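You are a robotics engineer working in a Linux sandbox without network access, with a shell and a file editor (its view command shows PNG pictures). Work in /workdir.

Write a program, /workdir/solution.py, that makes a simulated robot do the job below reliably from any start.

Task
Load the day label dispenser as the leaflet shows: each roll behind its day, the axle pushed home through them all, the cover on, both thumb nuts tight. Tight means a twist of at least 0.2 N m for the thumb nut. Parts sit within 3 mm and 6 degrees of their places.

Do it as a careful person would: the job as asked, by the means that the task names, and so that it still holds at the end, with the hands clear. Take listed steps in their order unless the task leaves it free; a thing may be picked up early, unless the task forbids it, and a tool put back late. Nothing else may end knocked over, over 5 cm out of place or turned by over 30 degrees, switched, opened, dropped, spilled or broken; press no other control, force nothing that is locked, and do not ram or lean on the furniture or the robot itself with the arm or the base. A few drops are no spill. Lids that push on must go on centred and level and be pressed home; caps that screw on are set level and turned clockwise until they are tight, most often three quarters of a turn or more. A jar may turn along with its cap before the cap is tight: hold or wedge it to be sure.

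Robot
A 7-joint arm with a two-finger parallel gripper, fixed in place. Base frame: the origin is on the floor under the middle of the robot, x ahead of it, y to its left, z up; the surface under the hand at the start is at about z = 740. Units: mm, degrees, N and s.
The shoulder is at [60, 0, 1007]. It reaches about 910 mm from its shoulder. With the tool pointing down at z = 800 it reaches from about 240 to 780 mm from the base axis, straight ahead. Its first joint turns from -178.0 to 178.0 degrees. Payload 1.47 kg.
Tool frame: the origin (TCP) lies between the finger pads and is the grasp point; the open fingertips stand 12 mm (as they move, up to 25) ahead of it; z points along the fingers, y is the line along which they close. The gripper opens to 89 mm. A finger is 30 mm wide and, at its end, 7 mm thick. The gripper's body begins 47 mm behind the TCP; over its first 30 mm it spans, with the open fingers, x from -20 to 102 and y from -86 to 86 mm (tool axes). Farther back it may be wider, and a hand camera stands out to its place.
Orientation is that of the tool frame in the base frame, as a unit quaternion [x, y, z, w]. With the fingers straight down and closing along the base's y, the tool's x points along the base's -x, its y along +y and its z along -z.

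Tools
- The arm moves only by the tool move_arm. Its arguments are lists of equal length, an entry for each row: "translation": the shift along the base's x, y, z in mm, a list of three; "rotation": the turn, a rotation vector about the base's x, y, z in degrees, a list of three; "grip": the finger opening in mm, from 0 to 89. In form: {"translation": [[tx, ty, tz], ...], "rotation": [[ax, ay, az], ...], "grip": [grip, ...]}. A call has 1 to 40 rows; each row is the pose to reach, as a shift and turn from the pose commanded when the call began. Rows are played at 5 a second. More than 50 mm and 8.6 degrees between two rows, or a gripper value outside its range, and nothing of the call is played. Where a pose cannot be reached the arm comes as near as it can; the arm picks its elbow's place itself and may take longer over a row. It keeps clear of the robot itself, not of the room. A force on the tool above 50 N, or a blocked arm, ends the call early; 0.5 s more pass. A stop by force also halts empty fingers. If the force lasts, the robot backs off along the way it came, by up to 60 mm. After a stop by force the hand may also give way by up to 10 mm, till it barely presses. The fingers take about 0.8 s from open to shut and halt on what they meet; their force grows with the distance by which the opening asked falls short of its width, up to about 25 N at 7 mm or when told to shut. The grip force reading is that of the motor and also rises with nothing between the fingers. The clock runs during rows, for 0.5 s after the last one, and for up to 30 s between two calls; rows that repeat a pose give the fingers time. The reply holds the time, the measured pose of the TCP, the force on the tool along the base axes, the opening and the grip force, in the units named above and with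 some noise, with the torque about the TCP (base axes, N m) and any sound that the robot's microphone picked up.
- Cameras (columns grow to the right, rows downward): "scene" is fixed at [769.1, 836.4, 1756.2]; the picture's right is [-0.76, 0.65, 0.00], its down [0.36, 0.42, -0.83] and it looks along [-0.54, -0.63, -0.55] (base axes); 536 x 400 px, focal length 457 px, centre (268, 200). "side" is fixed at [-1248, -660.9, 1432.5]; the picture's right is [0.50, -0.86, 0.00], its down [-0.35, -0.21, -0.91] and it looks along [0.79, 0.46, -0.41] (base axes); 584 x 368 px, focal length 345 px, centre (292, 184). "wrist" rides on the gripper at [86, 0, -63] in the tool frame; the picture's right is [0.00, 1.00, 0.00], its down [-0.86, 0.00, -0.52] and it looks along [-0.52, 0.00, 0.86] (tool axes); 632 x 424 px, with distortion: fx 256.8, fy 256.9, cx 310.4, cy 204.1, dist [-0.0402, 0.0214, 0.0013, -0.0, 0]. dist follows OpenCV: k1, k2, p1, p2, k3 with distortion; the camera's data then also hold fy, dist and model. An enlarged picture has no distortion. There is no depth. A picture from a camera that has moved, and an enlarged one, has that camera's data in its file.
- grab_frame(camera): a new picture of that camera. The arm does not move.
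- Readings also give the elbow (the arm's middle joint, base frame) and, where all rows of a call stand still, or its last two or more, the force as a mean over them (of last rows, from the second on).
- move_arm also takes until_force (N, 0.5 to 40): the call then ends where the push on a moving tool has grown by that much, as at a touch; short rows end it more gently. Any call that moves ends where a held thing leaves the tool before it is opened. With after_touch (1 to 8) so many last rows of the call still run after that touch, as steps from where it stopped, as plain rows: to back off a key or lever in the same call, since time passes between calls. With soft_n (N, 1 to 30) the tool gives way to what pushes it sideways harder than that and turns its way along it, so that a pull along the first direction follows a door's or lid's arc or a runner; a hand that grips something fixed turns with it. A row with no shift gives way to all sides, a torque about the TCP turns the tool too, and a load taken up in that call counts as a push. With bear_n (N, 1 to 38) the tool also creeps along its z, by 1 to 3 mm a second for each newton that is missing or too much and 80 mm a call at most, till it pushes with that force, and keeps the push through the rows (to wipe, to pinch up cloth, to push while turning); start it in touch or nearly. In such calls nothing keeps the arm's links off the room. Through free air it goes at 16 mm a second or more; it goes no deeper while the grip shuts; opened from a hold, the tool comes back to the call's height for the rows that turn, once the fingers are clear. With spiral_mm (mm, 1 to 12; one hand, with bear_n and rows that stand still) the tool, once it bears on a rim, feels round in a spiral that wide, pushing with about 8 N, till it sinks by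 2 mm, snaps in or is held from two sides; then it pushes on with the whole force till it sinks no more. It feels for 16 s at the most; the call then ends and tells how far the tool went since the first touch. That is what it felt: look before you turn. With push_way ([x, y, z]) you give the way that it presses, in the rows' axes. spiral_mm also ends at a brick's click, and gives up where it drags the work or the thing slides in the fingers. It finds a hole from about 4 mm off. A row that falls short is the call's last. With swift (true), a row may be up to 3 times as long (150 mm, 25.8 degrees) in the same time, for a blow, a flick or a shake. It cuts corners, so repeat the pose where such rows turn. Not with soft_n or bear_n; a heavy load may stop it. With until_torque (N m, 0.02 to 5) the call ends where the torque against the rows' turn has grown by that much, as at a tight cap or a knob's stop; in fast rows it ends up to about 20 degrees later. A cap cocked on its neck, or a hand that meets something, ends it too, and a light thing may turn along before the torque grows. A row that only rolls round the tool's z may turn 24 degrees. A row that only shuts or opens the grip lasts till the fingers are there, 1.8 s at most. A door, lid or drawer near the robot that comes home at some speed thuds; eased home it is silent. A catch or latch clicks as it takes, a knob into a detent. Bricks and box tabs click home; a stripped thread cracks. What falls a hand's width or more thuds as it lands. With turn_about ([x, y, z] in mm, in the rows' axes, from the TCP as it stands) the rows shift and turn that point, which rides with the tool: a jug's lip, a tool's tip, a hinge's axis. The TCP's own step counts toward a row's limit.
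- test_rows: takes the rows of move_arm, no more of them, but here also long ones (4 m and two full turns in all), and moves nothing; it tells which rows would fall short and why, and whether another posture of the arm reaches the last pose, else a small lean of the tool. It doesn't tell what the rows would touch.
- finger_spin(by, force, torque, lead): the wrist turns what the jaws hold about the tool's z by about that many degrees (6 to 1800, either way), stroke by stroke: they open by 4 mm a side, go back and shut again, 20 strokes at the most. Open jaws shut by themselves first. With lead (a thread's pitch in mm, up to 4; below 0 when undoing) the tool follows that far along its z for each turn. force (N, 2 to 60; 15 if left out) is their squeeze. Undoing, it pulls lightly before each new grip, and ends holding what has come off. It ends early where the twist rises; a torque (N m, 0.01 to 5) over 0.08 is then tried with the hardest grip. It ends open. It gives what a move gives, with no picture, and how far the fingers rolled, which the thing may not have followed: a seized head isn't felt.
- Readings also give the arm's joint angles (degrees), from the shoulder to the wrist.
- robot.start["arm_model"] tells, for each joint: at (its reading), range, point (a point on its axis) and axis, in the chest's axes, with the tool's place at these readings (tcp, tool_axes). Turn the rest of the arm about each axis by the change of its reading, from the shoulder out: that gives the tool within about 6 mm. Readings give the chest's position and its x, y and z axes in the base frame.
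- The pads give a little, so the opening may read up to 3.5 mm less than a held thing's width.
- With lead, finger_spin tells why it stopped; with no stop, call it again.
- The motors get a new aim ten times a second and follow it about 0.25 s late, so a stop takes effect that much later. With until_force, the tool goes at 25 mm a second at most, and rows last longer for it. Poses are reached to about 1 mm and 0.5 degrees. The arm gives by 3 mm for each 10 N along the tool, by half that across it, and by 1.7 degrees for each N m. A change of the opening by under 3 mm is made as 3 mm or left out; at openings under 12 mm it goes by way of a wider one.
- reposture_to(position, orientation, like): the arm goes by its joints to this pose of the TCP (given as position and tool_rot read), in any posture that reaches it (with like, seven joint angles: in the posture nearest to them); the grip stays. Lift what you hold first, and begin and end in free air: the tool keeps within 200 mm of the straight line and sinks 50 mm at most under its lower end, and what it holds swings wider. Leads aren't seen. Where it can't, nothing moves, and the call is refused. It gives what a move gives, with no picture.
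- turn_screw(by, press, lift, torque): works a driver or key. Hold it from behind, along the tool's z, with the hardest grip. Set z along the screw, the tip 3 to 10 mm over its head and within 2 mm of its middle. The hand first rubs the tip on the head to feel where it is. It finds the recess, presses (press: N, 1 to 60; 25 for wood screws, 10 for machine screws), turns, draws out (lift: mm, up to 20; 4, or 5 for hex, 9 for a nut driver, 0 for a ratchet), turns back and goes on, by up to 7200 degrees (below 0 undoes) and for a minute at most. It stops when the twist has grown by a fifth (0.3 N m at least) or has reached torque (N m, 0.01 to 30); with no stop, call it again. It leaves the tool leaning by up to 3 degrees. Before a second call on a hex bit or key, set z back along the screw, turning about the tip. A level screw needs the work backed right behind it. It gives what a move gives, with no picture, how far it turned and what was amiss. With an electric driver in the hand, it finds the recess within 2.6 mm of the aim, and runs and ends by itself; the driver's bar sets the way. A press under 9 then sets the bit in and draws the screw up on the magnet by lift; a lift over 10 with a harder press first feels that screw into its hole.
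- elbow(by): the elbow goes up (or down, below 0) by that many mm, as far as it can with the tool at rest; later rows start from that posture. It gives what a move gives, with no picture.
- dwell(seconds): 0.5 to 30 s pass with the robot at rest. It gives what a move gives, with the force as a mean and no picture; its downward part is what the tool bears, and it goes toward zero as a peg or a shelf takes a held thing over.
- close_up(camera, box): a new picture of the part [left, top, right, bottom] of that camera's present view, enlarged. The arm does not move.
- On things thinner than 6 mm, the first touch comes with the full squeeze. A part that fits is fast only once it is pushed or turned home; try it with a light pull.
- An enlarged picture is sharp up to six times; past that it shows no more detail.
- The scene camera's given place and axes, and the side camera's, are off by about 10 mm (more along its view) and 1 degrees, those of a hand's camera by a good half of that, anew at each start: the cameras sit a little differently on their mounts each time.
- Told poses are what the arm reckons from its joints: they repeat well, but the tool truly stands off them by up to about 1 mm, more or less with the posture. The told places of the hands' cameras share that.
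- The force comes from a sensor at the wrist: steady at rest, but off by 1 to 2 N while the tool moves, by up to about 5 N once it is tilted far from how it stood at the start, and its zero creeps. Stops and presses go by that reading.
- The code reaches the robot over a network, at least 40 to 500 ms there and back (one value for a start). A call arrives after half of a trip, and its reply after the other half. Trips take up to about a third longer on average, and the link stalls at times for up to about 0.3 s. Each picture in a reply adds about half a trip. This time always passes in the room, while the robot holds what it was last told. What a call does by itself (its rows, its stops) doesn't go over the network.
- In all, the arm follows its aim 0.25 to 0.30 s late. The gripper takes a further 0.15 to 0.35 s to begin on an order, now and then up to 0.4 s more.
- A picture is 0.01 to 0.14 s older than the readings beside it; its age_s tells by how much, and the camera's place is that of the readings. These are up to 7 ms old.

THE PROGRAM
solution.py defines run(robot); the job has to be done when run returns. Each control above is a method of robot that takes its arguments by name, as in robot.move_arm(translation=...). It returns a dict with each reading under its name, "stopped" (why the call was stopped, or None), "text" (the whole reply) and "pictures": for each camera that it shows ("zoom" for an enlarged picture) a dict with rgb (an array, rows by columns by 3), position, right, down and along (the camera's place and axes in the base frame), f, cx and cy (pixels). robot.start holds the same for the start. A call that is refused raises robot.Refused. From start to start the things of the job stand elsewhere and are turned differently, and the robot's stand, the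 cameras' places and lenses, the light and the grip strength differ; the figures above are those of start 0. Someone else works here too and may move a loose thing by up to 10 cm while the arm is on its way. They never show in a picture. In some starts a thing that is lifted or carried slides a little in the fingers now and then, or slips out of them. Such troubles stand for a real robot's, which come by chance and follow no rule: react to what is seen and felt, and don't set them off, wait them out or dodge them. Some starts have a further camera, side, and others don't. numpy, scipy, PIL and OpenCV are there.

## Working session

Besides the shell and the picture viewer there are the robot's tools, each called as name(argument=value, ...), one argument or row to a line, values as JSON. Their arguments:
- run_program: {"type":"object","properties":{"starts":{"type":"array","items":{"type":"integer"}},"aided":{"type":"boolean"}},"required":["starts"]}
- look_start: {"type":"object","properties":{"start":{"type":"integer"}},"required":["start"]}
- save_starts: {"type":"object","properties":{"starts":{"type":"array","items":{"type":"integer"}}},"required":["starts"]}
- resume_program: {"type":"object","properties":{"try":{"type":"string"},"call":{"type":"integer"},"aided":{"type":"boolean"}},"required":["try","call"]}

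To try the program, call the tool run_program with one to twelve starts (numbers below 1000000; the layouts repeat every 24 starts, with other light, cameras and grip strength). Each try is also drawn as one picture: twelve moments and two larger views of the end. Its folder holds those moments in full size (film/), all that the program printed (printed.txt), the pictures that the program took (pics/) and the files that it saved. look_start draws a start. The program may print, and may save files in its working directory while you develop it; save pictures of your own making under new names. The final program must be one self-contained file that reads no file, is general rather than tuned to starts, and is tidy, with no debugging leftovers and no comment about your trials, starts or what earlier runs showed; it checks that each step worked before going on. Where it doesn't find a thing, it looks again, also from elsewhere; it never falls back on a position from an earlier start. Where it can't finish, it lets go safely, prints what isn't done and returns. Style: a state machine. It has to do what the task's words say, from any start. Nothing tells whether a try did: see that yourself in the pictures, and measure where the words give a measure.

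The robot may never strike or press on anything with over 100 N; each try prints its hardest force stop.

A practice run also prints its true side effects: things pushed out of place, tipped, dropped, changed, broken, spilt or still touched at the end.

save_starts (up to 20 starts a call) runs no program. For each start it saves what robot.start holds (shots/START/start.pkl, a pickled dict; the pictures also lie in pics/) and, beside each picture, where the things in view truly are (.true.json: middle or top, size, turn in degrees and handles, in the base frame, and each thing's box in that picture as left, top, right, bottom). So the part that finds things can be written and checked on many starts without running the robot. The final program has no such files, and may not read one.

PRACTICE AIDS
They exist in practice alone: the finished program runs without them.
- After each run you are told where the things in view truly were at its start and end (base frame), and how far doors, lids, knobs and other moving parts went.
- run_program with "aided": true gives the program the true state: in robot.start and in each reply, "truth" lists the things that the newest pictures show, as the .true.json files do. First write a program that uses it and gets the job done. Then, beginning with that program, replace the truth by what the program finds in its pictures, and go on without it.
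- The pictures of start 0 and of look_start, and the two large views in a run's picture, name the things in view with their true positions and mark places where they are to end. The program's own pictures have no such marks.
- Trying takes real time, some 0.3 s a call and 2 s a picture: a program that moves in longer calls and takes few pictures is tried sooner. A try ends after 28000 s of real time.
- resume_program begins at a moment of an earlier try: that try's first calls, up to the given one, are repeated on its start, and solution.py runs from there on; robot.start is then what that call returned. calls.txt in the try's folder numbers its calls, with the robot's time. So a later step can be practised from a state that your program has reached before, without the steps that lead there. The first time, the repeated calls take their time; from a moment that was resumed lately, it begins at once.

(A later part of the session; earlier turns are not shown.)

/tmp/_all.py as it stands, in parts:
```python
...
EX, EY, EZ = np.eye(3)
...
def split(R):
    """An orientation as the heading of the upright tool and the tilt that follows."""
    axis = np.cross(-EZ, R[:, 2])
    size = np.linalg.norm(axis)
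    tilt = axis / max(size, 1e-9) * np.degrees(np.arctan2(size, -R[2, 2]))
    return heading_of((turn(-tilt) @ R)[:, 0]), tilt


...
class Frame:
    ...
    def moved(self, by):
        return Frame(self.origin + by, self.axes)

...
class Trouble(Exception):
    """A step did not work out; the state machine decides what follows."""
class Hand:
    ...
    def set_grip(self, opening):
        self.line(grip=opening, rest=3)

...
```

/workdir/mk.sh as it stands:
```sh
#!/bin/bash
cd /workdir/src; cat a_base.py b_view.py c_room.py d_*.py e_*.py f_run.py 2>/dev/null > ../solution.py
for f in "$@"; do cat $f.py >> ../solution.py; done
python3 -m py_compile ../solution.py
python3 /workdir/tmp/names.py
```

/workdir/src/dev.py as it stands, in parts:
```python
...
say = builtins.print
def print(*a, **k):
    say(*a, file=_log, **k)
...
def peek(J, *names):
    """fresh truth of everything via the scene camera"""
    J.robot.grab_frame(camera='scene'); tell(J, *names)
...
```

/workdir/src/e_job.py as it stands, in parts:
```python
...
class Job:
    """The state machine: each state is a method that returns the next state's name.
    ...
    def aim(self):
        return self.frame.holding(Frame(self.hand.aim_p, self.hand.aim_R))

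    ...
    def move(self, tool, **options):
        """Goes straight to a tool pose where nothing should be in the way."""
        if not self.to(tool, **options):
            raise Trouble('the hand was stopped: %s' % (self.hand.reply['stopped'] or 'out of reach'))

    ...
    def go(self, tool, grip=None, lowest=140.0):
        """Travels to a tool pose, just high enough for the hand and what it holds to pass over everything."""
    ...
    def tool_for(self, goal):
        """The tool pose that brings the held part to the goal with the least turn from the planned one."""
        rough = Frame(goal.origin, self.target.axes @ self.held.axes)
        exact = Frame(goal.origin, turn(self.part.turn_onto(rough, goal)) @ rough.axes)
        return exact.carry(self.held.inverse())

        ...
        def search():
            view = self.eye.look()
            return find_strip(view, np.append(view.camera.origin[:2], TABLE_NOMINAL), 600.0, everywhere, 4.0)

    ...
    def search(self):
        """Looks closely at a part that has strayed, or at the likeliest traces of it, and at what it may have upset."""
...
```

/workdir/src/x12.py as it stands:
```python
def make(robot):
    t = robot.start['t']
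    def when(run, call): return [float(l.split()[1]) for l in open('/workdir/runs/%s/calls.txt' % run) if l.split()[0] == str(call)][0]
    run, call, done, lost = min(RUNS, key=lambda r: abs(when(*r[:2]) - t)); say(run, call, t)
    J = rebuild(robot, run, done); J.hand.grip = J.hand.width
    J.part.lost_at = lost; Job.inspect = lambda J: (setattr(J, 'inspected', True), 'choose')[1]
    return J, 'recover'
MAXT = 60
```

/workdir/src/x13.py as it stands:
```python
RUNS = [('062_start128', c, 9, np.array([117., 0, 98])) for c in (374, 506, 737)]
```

```bash
cd /workdir && cat > tmp/u5.py <<'E'
import sys,re
out=[]
for s in sys.argv[1:]:
    L=[l.split() for l in open('/workdir/runs/%s/calls.txt'%s) if l[0].isdigit()]
    k=''.join(l[3][0] for l in L)
    m=re.search(r'm{45,}',k); cs=[i for i in range(m.start()) if k[i]=='c']
    i=cs[-2]; out.append((s,int(L[i-1][0]),9,None)); print(s,L[i-1],k[i-6:m.start()+3],file=sys.stderr)
print('RUNS =',out)
E
python3 tmp/u5.py 062_start124 062_start125 062_start126 062_start129 062_start132 061_start116 > src/x13.py
cat > src/x15.py <<'E'
ND = [0]; rng = np.random.default_rng(int(time.time())); _fit_nut = Job.fit_nut
def fit_nut(self):
    if ND[0] % 5 != 4:
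        print('HELD after', self.setbacks.get(self.part, 0), 'setbacks'); say('drop', ND[0], self.part, 'setbacks', self.setbacks.get(self.part, 0))
        ND[0] += 1; self.setbacks[self.part] = -1
        goal = self.part.seat.moved(np.array([*rng.normal(0, 9, 2), rng.uniform(14, 35)]) + [-6 * np.sign(self.part.seat.origin[0]), 0, 0])
        self.go(self.tool_for(goal)); self.hand.set_grip(40.0); self.robot.dwell(seconds=3); self.move(self.aim.moved(30 * EZ)); self.hand.set_grip(0.0)
        peek(self, 'thumb'); raise Trouble('dropped')
    ND[0] += 1; say('fit', self.part, 'setbacks', self.setbacks.get(self.part, 0))
    return _fit_nut(self)
Job.fit_nut = fit_nut
E
./mk.sh dev rb m x12 x13 x15
```

```text
062_start124 ['228', '512.9', 's', 'move_arm'] mmmmcmcmmmmmcmmm
062_start125 ['268', '562.5', 's', 'move_arm'] mmmmcmcmmmmmcmmm
062_start126 ['247', '525.3', 's', 'move_arm'] mmmmcmcmmmmmcmmm
062_start129 ['155', '354.1', 's', 'move_arm'] cmcmcmcmcmmm
062_start132 ['198', '449.6', 's', 'move_arm'] mmmmcmcmmmmmcmmm
061_start116 ['213', '440.9', 's', 'move_arm'] mmmmcmcmmmmmcmmm
```

resume_program(
  try="062_start125",
  call=268,
  aided=true,
)

```text
start 125: the program ran to its end; ended at 4122 s after 1650 calls; force stops 0; side effects: dl nut0 on the floor; picture: runs/070_start125/film.png
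truly, at the start (base frame, mm): blue label roll middle [161.0, -646.0, 770.0], turned -45.0 degrees; yellow label roll middle [281.0, -647.0, 770.0], turned -45.0 degrees; red label roll middle [121.0, -685.0, 770.0], turned -45.0 degrees; brown label roll middle [240.0, -567.0, 770.0], turned -45.0 degrees; green label roll middle [202.0, -726.0, 770.0], turned -45.0 degrees; orange label roll middle [200.0, -606.0, 770.0], turned -45.0 degrees; black label roll middle [242.0, -687.0, 770.0], turned -45.0 degrees; axle rod middle [300.0, -226.0, 748.0], turned -71.0 degrees; clear cover middle [551.0, -414.0, 752.0], turned -128.0 degrees; thumb nut middle [149.0, -499.0, 748.0], turned -159.0 degrees; thumb nut middle [78.0, -441.0, 748.0], turned -156.0 degrees
truly, at the end (base frame, mm): blue label roll middle [475.0, -378.0, 786.0], turned -45.0 degrees; yellow label roll middle [453.0, -401.0, 786.0], turned -45.0 degrees; red label roll middle [432.0, -423.0, 786.0], turned -45.0 degrees; brown label roll middle [409.0, -444.0, 786.0], turned -45.0 degrees; green label roll middle [389.0, -469.0, 786.0], turned 135.0 degrees; orange label roll middle [365.0, -489.0, 786.0], turned -45.0 degrees; black label roll middle [343.0, -510.0, 786.0], turned -45.0 degrees; axle rod middle [401.0, -455.0, 785.0], turned -135.0 degrees; clear cover middle [411.0, -445.0, 821.0], turned -135.0 degrees; thumb nut middle [-1707.0, -811.0, 8.0], turned 64.0 degrees; thumb nut middle [493.0, -363.0, 832.0], turned -91.0 degrees; bearing ring middle [629.0, -148.0, 745.0], turned -135.0 degrees; spacer sleeve middle [700.0, -219.0, 752.0], turned -135.0 degrees; spindle nut middle [771.0, -290.0, 749.0], turned -135.0 degrees; day label leaflet middle [593.0, -694.0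, 873.0], turned -132.0 degrees
062_start125 268 562.5
calibrated 8 0.9910714285714286 0.23029737437366726 [ 410.68 -445.06  740.26] 45.07607525022018
drop 0 MON nut setbacks 0
T20 fit_nut the MON nut has left the fingers
drop 1 MON nut setbacks 0
T46 fit_nut the MON nut has left the fingers
drop 2 MON nut setbacks 1
T92 fit_nut the MON nut has left the fingers
drop 3 MON nut setbacks 2
T176 fit_nut the MON nut has left the fingers
fit MON nut setbacks 1
drop 5 SUN nut setbacks 0
T319 fit_nut the SUN nut has left the fingers
drop 6 SUN nut setbacks 2
T405 fit_nut the SUN nut has left the fingers
drop 7 SUN nut setbacks 1
T455 fit_nut the SUN nut has left the fingers
drop 8 SUN nut setbacks 1
T509 fit_nut the SUN nut has left the fingers
T582 search the SUN nut was not found
T623 take the SUN nut cannot be reached where it lies
T699 search the SUN nut was not found
T751 search the SUN nut was not found
T818 search the SUN nut was not found
T885 take the SUN nut cannot be reached where it lies
T956 search the SUN nut was not found
T1028 search the SUN nut was not found
T1082 take the SUN nut cannot be reached where it lies
T1129 search the SUN nut was not found
T1209 search the SUN nut was not found
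T1289 take the fingers did not close on the SUN nut
T1356 search the SUN nut was not found
T1437 search the SUN nut was not found
T1499 search the SUN nut was not found
T1562 search the SUN nut was not found
T1645 search the SUN nut was not found
end done calls 1649 t 4122.3 ['SUN nut']
```

resume_program(
  try="062_start126",
  call=247,
  aided=true,
)

```text
start 126: the program ran to its end; ended at 816 s after 240 calls; force stops 0; side effects: none; picture: runs/071_start126/film.png
truly, at the start (base frame, mm): blue label roll middle [457.0, 179.0, 770.0], turned -90.0 degrees; yellow label roll middle [541.0, 93.0, 770.0], turned -90.0 degrees; red label roll middle [401.0, 179.0, 770.0], turned -90.0 degrees; brown label roll middle [569.0, 179.0, 770.0], turned -90.0 degrees; green label roll middle [429.0, 93.0, 770.0], turned -90.0 degrees; orange label roll middle [513.0, 179.0, 770.0], turned -90.0 degrees; black label roll middle [485.0, 93.0, 770.0], turned -90.0 degrees; axle rod middle [678.0, 315.0, 748.0], turned 173.0 degrees; clear cover middle [756.0, 41.0, 755.0], turned 179.0 degrees; thumb nut middle [511.0, 268.0, 748.0], turned -171.0 degrees; thumb nut middle [486.0, 362.0, 748.0], turned 174.0 degrees; day label leaflet middle [665.0, -143.0, 873.0], turned -177.0 degrees; probe thermometer middle [550.0, -638.0, 909.0], turned 180.0 degrees
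truly, at the end (base frame, mm): blue label roll middle [868.0, 143.0, 786.0], turned 90.0 degrees; yellow label roll middle [838.0, 146.0, 786.0], turned -90.0 degrees; red label roll middle [807.0, 145.0, 785.0], turned -90.0 degrees; brown label roll middle [775.0, 146.0, 786.0], turned -90.0 degrees; green label roll middle [744.0, 146.0, 786.0], turned -90.0 degrees; orange label roll middle [713.0, 146.0, 786.0], turned -90.0 degrees; black label roll middle [683.0, 146.0, 786.0], turned -90.0 degrees; axle rod middle [762.0, 145.0, 785.0], turned 180.0 degrees; clear cover middle [775.0, 146.0, 821.0], turned 180.0 degrees; thumb nut middle [986.0, 259.0, 748.0], turned -48.0 degrees; thumb nut middle [486.0, 362.0, 748.0], turned 174.0 degrees; day label leaflet middle [665.0, -143.0, 873.0], turned -177.0 degrees
062_start126 247 525.3
drop 0 MON nut setbacks 0
T30 fit_nut the MON nut has left the fingers
T35 survey the arm was stopped on its way: out of reach
T56 search no place from which to look
T68 search no place from which to look
T80 search no place from which to look
T92 search no place from which to look
T104 search no place from which to look
T116 search no place from which to look
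T128 search no place from which to look
T140 search no place from which to look
T152 search no place from which to look
T164 search no place from which to look
T176 search no place from which to look
T188 search no place from which to look
T200 search no place from which to look
T212 search no place from which to look
T224 search no place from which to look
T236 search no place from which to look
end done calls 239 t 815.6 ['MON nut', 'SUN nut']
```

```bash
cd /workdir && grep -E "TRUE thumb|TROUBLE|EXAMINE|STATE drag|Setback.*grip" runs/070_start125/log.txt | awk '/TROUBLE/{n++} n<=8' | grep -v "TRUE" | cut -c1-140 | tail -28; grep -B8 "TROUBLE take SUN nut the fingers did not" runs/070_start125/log.txt | grep -E "MEASURE|EXAMINE" | cut -c1-160;  grep -B3 "TROUBLE take SUN nut the SUN nut cannot" runs/070_start125/log.txt | grep -E "MEASURE|EXAMINE" | cut -c1-160; sed -i 's/^MAXT = 60/MAXT = 18/' src/x12.py; ./mk.sh dev rb m x12 x13 x15
```

```text
  EXAMINE [128, 130, 132] MON nut q 0.88 [-198.4  150.    13.7] h 0 tilt 89 err [-0.2 -0.7 -0. ] true yaw 89.9 tilt 90 2.4s
Setback: the MON nut needs a better grip.
  EXAMINE [159, 162, 164] MON nut q 1.00 [-148.9  160.     7.6] h 0 tilt 0 err [ 0.5  0.2 -0.1] true yaw -5.1 tilt 0 2.3s
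TROUBLE fit_nut MON nut the MON nut has left the fingers
  EXAMINE [182, 184, 186] MON nut q 1.00 [98.8 18.7 91.7] h 0 tilt 0 err [ 0.2 -0.1  0. ] true yaw -88.1 tilt 0 2.5s
  EXAMINE [192, 194, 196] MON nut q 1.00 [98.6 18.6 91.8] h 0 tilt 0 err [ 0.  -0.2  0.1] true yaw -88.1 tilt 0 2.2s
Setback: the MON nut needs a better grip.
  EXAMINE [213, 215, 217] MON nut q 0.99 [-149.4  160.     7.5] h 0 tilt 0 err [ 0.   0.2 -0.2] true yaw -137.1 tilt 0 2.5s
TROUBLE fit_nut SUN nut the SUN nut has left the fingers
  EXAMINE [328, 331, 333] SUN nut q 1.00 [-89.1 -13.7  93.3] h -180 tilt 180 err [ 0.4 -0.2  1.6] true yaw 150.9 tilt 180 2.0s
Setback: the SUN nut needs a better grip.
  EXAMINE [359, 361, 363] SUN nut q 0.87 [-198.8  154.1   13.9] h 1 tilt 89 err [ 0.2 -0.2  0.2] true yaw -90.1 tilt 90 2.1s
Setback: the SUN nut needs a better grip.
  EXAMINE [389, 391, 393] SUN nut q 1.00 [-149.3  159.8    7.4] h 0 tilt 0 err [ 0.2 -0.  -0.4] true yaw 12.9 tilt 0 2.4s
TROUBLE fit_nut SUN nut the SUN nut has left the fingers
  EXAMINE [415, 417, 420] SUN nut q 1.00 [-99.2  -8.7  91.7] h 0 tilt 0 err [ 1.  -0.1 -0. ] true yaw 26.9 tilt 0 2.2s
Setback: the SUN nut needs a better grip.
  EXAMINE [436, 439, 441] SUN nut q 1.00 [-148.9  161.     7.6] h 0 tilt 0 err [ 0.5 -0.2 -0.1] true yaw -43.1 tilt 0 2.3s
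TROUBLE fit_nut SUN nut the SUN nut has left the fingers
  EXAMINE [470, 473, 475] SUN nut q 1.00 [-103.7   -4.8   94.2] h -23 tilt 25 err [ 0.   0.2 -0.6] true yaw -37.1 tilt 25 2.5s
Setback: the SUN nut needs a better grip.
  EXAMINE [492, 494, 497] SUN nut q 0.99 [-149.5  159.4    7.4] h 0 tilt 0 err [ 0.6  0.3 -0.3] true yaw -133.1 tilt 0 2.6s
TROUBLE fit_nut SUN nut the SUN nut has left the fingers
  EXAMINE [549, 551, 553] SUN nut q 0.30 [-189.4  384.7   -5.5] h 89 tilt 76 err [-305.7  385.   -97.2] true yaw -136.1 tilt 0 2.6s
  EXAMINE [556, 558, 560] SUN nut q 0.18 [-38.1 414.9  53.5] h 0 tilt 0 err [-154.3  415.2  -38.3] true yaw -136.1 tilt 0 2.1s
  EXAMINE [563, 565, 567] SUN nut q 0.20 [-13.6 399.9  39.4] h 0 tilt 0 err [-129.8  400.2  -52.3] true yaw -136.1 tilt 0 2.4s
  EXAMINE [570, 572, 574] SUN nut q 0.37 [-75.3 101.5   8.7] h -178 tilt 90 err [-191.5  101.9  -83. ] true yaw -136.1 tilt 0 2.4s
  EXAMINE [577, 579, 581] SUN nut q 0.27 [-226.2  417.4   16.5] h -88 tilt 79 err [-342.4  417.7  -75.3] true yaw -136.1 tilt 0 2.6s
  MEASURE w1285 SUN nut q 0.70 [-132.  -226.1   53.4] moved [-0.5  0.3 -1. ] [ 0.  -0.1  3.1] h -86.6 z -2.1 err [-248.2 -225.7  -38.3] true yaw -136.1 tilt 0
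  MEASURE w1285 SUN nut q 0.73 [-131.7 -226.1   54.3] moved [ 0.2  0.  -0. ] [-0.  -0.   0.3] h -86.3 z -2.1 err [-248.  -225.8  -37.4] true yaw -136.1 tilt 0
```

resume_program(
  try="062_start124",
  call=228,
  aided=true,
)

```text
start 124: the program ran to its end; ended at 3487 s after 1319 calls; force stops 2, the hardest at 58 N; side effects: none; picture: runs/072_start124/film.png
truly, at the start (base frame, mm): blue label roll middle [570.0, -243.0, 770.0], turned 0.0 degrees; yellow label roll middle [656.0, -159.0, 770.0], turned 0.0 degrees; red label roll middle [570.0, -299.0, 770.0], turned 0.0 degrees; brown label roll middle [570.0, -131.0, 770.0], turned 0.0 degrees; green label roll middle [656.0, -271.0, 770.0], turned 0.0 degrees; orange label roll middle [570.0, -187.0, 770.0], turned 0.0 degrees; black label roll middle [656.0, -215.0, 770.0], turned 0.0 degrees; axle rod middle [504.0, 65.0, 757.0], turned -90.0 degrees; clear cover middle [700.0, 147.0, 755.0], turned -85.0 degrees; thumb nut middle [411.0, -29.0, 748.0], turned -139.0 degrees; thumb nut middle [452.0, -136.0, 748.0], turned 109.0 degrees
truly, at the end (base frame, mm): blue label roll middle [607.0, 168.0, 786.0], turned 0.0 degrees; yellow label roll middle [605.0, 137.0, 786.0], turned 0.0 degrees; red label roll middle [603.0, 105.0, 786.0], turned 0.0 degrees; brown label roll middle [603.0, 75.0, 786.0], turned 0.0 degrees; green label roll middle [603.0, 44.0, 786.0], turned 0.0 degrees; orange label roll middle [604.0, 13.0, 786.0], turned 0.0 degrees; black label roll middle [603.0, -18.0, 786.0], turned 0.0 degrees; axle rod middle [617.0, -181.0, 751.0], turned -87.0 degrees; clear cover middle [700.0, 147.0, 755.0], turned -85.0 degrees; thumb nut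 middle [602.0, -13.0, 819.0], turned -173.0 degrees; thumb nut middle [605.0, 192.0, 832.0], turned 155.0 degrees; day label leaflet middle [876.0, -80.0, 873.0], turned -85.0 degrees
062_start124 228 500.2
drop 0 MON nut setbacks 0
T20 fit_nut the MON nut has left the fingers
T124 take the SUN nut has left the fingers
drop 1 SUN nut setbacks 1
T150 fit_nut the SUN nut has left the fingers
drop 2 SUN nut setbacks 0
T175 fit_nut the SUN nut has left the fingers
drop 3 SUN nut setbacks 2
T278 fit_nut the SUN nut has left the fingers
T301 take the SUN nut is no longer where it was
T382 search the SUN nut was not found
T466 search the SUN nut was not found
T550 search the SUN nut was not found
T641 search the SUN nut was not found
T723 search the SUN nut was not found
T803 search the SUN nut was not found
T883 search the SUN nut was not found
T977 search the SUN nut was not found
T1063 search the SUN nut was not found
T1147 search the SUN nut was not found
T1241 search the SUN nut was not found
T1317 search the SUN nut was not found
end search calls 1318 t 3484.4 ['SUN nut']
```

```bash
cd /workdir && cat mk.sh && ls src && wc -l src/*.py && grep -n -i "stop\|force" runs/072_start124/log.txt | head -40
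```

```text
#!/bin/bash
cd /workdir/src; cat a_base.py b_view.py c_room.py d_*.py e_*.py f_run.py 2>/dev/null > ../solution.py
for f in "$@"; do cat $f.py >> ../solution.py; done
python3 -m py_compile ../solution.py
python3 /workdir/tmp/names.py
a_base.py
b_view.py
c_room.py
d_parts.py
d_spot.py
dev.py
e_grips.py
e_job.py
f_run.py
h.py
m.py
mc.py
md.py
mr.py
rb.py
x1.py
x10.py
x11.py
x12.py
x13.py
x14.py
x15.py
x2.py
x3.py
x4.py
x5.py
x6.py
x7.py
x8.py
x9.py
   349 src/a_base.py
   258 src/b_view.py
    83 src/c_room.py
   362 src/d_parts.py
   131 src/d_spot.py
   141 src/dev.py
   190 src/e_grips.py
   773 src/e_job.py
     9 src/f_run.py
     6 src/h.py
    25 src/m.py
     4 src/mc.py
    41 src/md.py
     4 src/mr.py
    38 src/rb.py
    21 src/x1.py
     7 src/x10.py
     6 src/x11.py
     8 src/x12.py
     1 src/x13.py
    15 src/x14.py
    11 src/x15.py
    59 src/x2.py
    40 src/x3.py
    19 src/x4.py
    45 src/x5.py
     8 src/x6.py
    34 src/x7.py
    18 src/x8.py
    32 src/x9.py
  2738 total
3:   [3 t=505.1] 8 {'until_force': 10.0} p=[-348.5   77.8  101.9] F=[-0.4 -0.   0.1] M=[ 0.01 -0.07 -0.01] w=56.8 gf=0.0 j=[-16, 24, -13, 105, 0, 53, -12]   
21:   [14 t=521.3] 14 {'until_force': 5.0} p=[-211.5  151.5   27. ] F=[-0.4 -0.1  0.3] M=[ 0.01 -0.08  0.  ] w=38.8 gf=0.1 j=[-9, 12, -8, 140, 3, 27, -1]   
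23:   [16 t=526.7] 6 {'until_force': 15.0} p=[-211.3  151.7   87.7] F=[-0.4  0.1  0.1] M=[ 0.   -0.06  0.  ] w=26.5 gf=27.6 j=[-9, 3, -9, 139, 0, 37, 0]   
64:   [31 t=555.2] 7 {'until_force': 5.0} p=[116.8  -0.2 117.1] F=[-0.6 -0.1  0.5] M=[ 0.02 -0.1   0.01] w=38.8 gf=0.1 j=[19, 27, 0, 98, 0, 54, 120]   
129:   [77 t=723.9] 30 {'until_torque': 0.15820389575322905} p=[117.7   0.6 111.5] F=[-0.8  1.  -0.1] M=[ 0.05 -0.08 -0.15] w=25.8 gf=27.8 j=[18, 27, 1, 99, 0, 53, 106] stopped in row 30: the torque grew by the amount asked  
168:   [114 t=794.3] 6 {'until_force': 10.0} p=[116.8   0.3 172. ] F=[-0.3 -0.5  0.1] M=[ 0.09 -0.06  0.  ] w=38.8 gf=0.0 j=[-14, 29, 41, 94, -21, 63, -107]   
182:   [122 t=814.8] 14 {'until_force': 5.0} p=[-104.1  192.9   27.9] F=[-0.1 -0.3  0.2] M=[ 0.05 -0.01  0.  ] w=38.8 gf=0.0 j=[-55, 4, 49, 152, -8, 24, 6]   
184:   [124 t=819.6] 6 {'until_force': 15.0} p=[-103.7  193.    78.5] F=[-0.4 -0.6  0. ] M=[ 0.09 -0.08  0.  ] w=0.0 gf=22.3 j=[-55, -10, 52, 151, 14, 35, -10] stopped in row 6: the held thing left the tool  
200:   [127 t=824.4] 8 {'until_force': 10.0} p=[-104.   193.3  139.1] F=[-0.5 -0.6  0.5] M=[ 0.1  -0.08  0.  ] w=0.0 gf=22.7 j=[-50, -21, 45, 147, 20, 49, -15]   
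224:   [144 t=866.4] 14 {'until_force': 5.0} p=[-109.8  205.7   27.2] F=[-0.3 -0.4  0. ] M=[ 0.06 -0.04  0.  ] w=38.8 gf=0.0 j=[-30, 1, 23, 155, -1, 23, 0]   
226:   [146 t=871.5] 6 {'until_force': 15.0} p=[-109.3  206.6   87.4] F=[-0.3 -0.2 -0.3] M=[ 0.04 -0.06 -0.01] w=25.8 gf=27.9 j=[-27, -11, 22, 153, 7, 36, -6]   
273:   [169 t=925.2] 14 {'until_force': 5.0} p=[-128.8  -85.1   27.4] F=[-0.4 -0.7 -0.1] M=[ 0.09 -0.09  0.  ] w=38.8 gf=0.1 j=[-6, 45, 2, 85, -2, 49, 1]   
275:   [171 t=930.5] 6 {'until_force': 15.0} p=[-128.2  -84.4   87.2] F=[-0.3 -0.5 -0.4] M=[ 0.09 -0.06  0.  ] w=26.5 gf=27.7 j=[-6, 39, 2, 83, -2, 56, 1]   
346:   [221 t=1025.5] 14 {'until_force': 5.0} p=[-210.1 -150.2   25.7] F=[0.2 0.2 0.2] M=[-0.01  0.02 -0.01] w=38.4 gf=0.1 j=[-52, 79, 61, 102, 20, -43, -77]   
348:   [223 t=1030.8] 6 {'until_force': 15.0} p=[-210.1 -150.    86.1] F=[0.3 0.2 0.1] M=[-0.    0.01 -0.02] w=25.8 gf=27.7 j=[-53, 70, 64, 105, 28, -42, -78]   
352:   [225 t=1040.7] 10 {'until_force': 3.0} p=[-216.9  150.1   42.4] F=[-0.3 -0.1 -0.8] M=[ 0.03 -0.1   0.  ] w=25.8 gf=27.8 j=[-71, 69, 67, 89, 144, -67, -93]   
353:   [226 t=1043.8] 11 {'until_force': 3.0} p=[-216.8  150.    29.5] F=[-0.4  0.2 -0.1] M=[ 0.   -0.11 -0.01] w=25.8 gf=27.8 j=[-71, 70, 66, 89, 143, -66, -93] stopped in row 11: TOUCH  
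354:   [227 t=1045.3] 3 {'until_force': 3.0} p=[-216.9  150.1   29.5] F=[-0.3 -0.  -0.1] M=[ 0.   -0.11 -0.01] w=25.8 gf=27.3 j=[-71, 70, 66, 89, 143, -66, -93] stopped in row 3: TOUCH  
356:   [229 t=1050.3] 6 {'until_force': 10.0} p=[-217.3  150.5   90.2] F=[-0.5 -0.1 -0.8] M=[ 0.03 -0.14  0.  ] w=37.1 gf=0.0 j=[-73, 65, 70, 89, 147, -71, -91]   
384:   [251 t=1101.2] 14 {'until_force': 5.0} p=[-182.   149.3   31.6] F=[-0.2 -0.8  0.4] M=[ 0.11 -0.07 -0.06] w=38.4 gf=0.1 j=[-16, 12, 11, 140, -56, 38, -46]   
386:   [253 t=1106.4] 6 {'until_force': 15.0} p=[-182.2  149.6   91.8] F=[ 0.2 -0.8 -0.3] M=[ 0.11  0.02 -0.06] w=25.8 gf=28.1 j=[-17, 2, 13, 141, -45, 43, -57]   
390:   [255 t=1117.7] 10 {'until_force': 3.0} p=[-132.3  164.5   39.2] F=[ 0.8 -1.   0.4] M=[ 0.09 -0.02 -0.14] w=25.8 gf=27.9 j=[-9, 22, 29, 141, -81, 72, 160]   
391:   [256 t=1120.8] 11 {'until_force': 3.0} p=[-131.4  164.4   25.5] F=[ 1.1 -1.3  1. ] M=[ 0.1  -0.03 -0.17] w=25.8 gf=28.0 j=[-8, 25, 28, 140, -82, 73, 162] stopped in row 11: TOUCH  
392:   [257 t=1122.0] 3 {'until_force': 3.0} p=[-132.1  164.9   25.6] F=[ 0.7 -1.2  1.1] M=[ 0.12  0.01 -0.21] w=25.8 gf=28.3 j=[-8, 25, 28, 140, -82, 73, 162] stopped in row 3: TOUCH  
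394:   [259 t=1127.1] 6 {'until_force': 10.0} p=[-132.1  164.8   85.4] F=[ 0.7 -1.2  0.4] M=[ 0.1  -0.01 -0.17] w=38.4 gf=0.0 j=[-10, 12, 30, 144, -75, 70, 153]   
411:   [272 t=1162.7] 14 {'until_force': 5.0} p=[-148.8  159.5   27. ] F=[-0.2 -0.5 -0.4] M=[ 0.08 -0.05  0.  ] w=38.8 gf=0.0 j=[-12, 9, 1, 145, 0, 26, 0]   
413:   [274 t=1167.8] 6 {'until_force': 15.0} p=[-148.7  160.2   86.6] F=[-0.4 -0.7 -0.9] M=[ 0.12 -0.07 -0.01] w=26.5 gf=27.6 j=[-12, 0, 1, 143, 0, 37, -1]   
573:   [385 t=1402.2] 8 {'until_force': 10.0} p=[ 82.7 100.7 206.9] F=[-0.1 -0.1 -0.3] M=[ 0.01 -0.02  0.  ] w=88.7 gf=0.0 j=[14, -3, 8, 125, -9, 50, -126]   
664:   [469 t=1590.4] 8 {'until_force': 10.0} p=[-87.7 367.8 183.4] F=[-0.2 -0.7  0.2] M=[ 0.09 -0.06 -0.05] w=88.7 gf=0.1 j=[-5, -52, 20, 162, -2, 80, 149]   
757:   [553 t=1780.6] 8 {'until_force': 10.0} p=[-259.5 -156.9  178.7] F=[0.1 0.3 0.3] M=[-0.04 -0.01  0.  ] w=88.7 gf=0.1 j=[-27, 36, 13, 85, 0, 32, -62]   
861:   [644 t=1991.2] 8 {'until_force': 10.0} p=[-448.2  495.9  165.6] F=[-0.2  0.4 -0.6] M=[-0.12 -0.05  0.01] w=88.7 gf=0.1 j=[-35, -19, -62, 142, 22, 53, -140]   
950:   [726 t=2165.9] 8 {'until_force': 10.0} p=[-84.4 368.8 183.6] F=[ 0.  -0.3 -0.6] M=[ 0.06 -0.02 -0.03] w=88.7 gf=0.0 j=[8, -49, 9, 162, -10, 81, 158]   
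1039:   [806 t=2356.1] 8 {'until_force': 10.0} p=[-143.7   28.2  199.1] F=[-0.1  0.6 -0.8] M=[-0.12 -0.06 -0.01] w=88.7 gf=0.0 j=[-26, 2, 18, 123, 0, 40, -136]   
1125:   [886 t=2540.8] 8 {'until_force': 10.0} p=[-455.4   76.1  209.3] F=[-0.2  0.1 -0.7] M=[-0.04 -0.04  0.  ] w=88.7 gf=0.0 j=[-1, 19, -37, 106, 0, 42, 126]   
1235:   [980 t=2732.5] 8 {'until_force': 10.0} p=[ 80.3 106.  218.9] F=[-0.5  0.3 -0.8] M=[-0.08 -0.11  0.  ] w=88.7 gf=0.1 j=[-79, 17, 107, 124, -29, 58, -110]   
1338:   [1066 t=2925.6] 8 {'until_force': 10.0} p=[-257.6 -157.5  178.1] F=[-0.5  0.3 -0.5] M=[-0.11 -0.1   0.03] w=88.7 gf=0.1 j=[-10, 36, -7, 84, 20, 34, -73]   
1431:   [1150 t=3102.8] 8 {'until_force': 10.0} p=[-235.4 -153.8  177.6] F=[-0.4  0.4 -0.8] M=[-0.13 -0.08  0.02] w=88.7 gf=0.1 j=[-6, 34, -10, 87, 24, 33, -76]   
1529:   [1244 t=3311.2] 8 {'until_force': 10.0} p=[306.8 401.7 200.5] F=[-0.6  0.2 -1.1] M=[-0.07 -0.11  0.  ] w=88.7 gf=0.0 j=[29, -10, 42, 129, -2, 61, -70]   
```

```bash
cd /workdir && grep -n "stopped" runs/072_start124/log.txt | grep -v "TOUCH\|torque grew" | head; cat runs/072_start124/printed.txt | head -60
```

```text
184:   [124 t=819.6] 6 {'until_force': 15.0} p=[-103.7  193.    78.5] F=[-0.4 -0.6  0. ] M=[ 0.09 -0.08  0.  ] w=0.0 gf=22.3 j=[-55, -10, 52, 151, 14, 35, -10] stopped in row 6: the held thing left the tool  
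062_start124 228 500.2
drop 0 MON nut setbacks 0
T20 fit_nut the MON nut has left the fingers
T124 take the SUN nut has left the fingers
drop 1 SUN nut setbacks 1
T150 fit_nut the SUN nut has left the fingers
drop 2 SUN nut setbacks 0
T175 fit_nut the SUN nut has left the fingers
drop 3 SUN nut setbacks 2
T278 fit_nut the SUN nut has left the fingers
T301 take the SUN nut is no longer where it was
T382 search the SUN nut was not found
T466 search the SUN nut was not found
T550 search the SUN nut was not found
T641 search the SUN nut was not found
T723 search the SUN nut was not found
T803 search the SUN nut was not found
T883 search the SUN nut was not found
T977 search the SUN nut was not found
T1063 search the SUN nut was not found
T1147 search the SUN nut was not found
T1241 search the SUN nut was not found
T1317 search the SUN nut was not found
end search calls 1318 t 3484.4 ['SUN nut']
```

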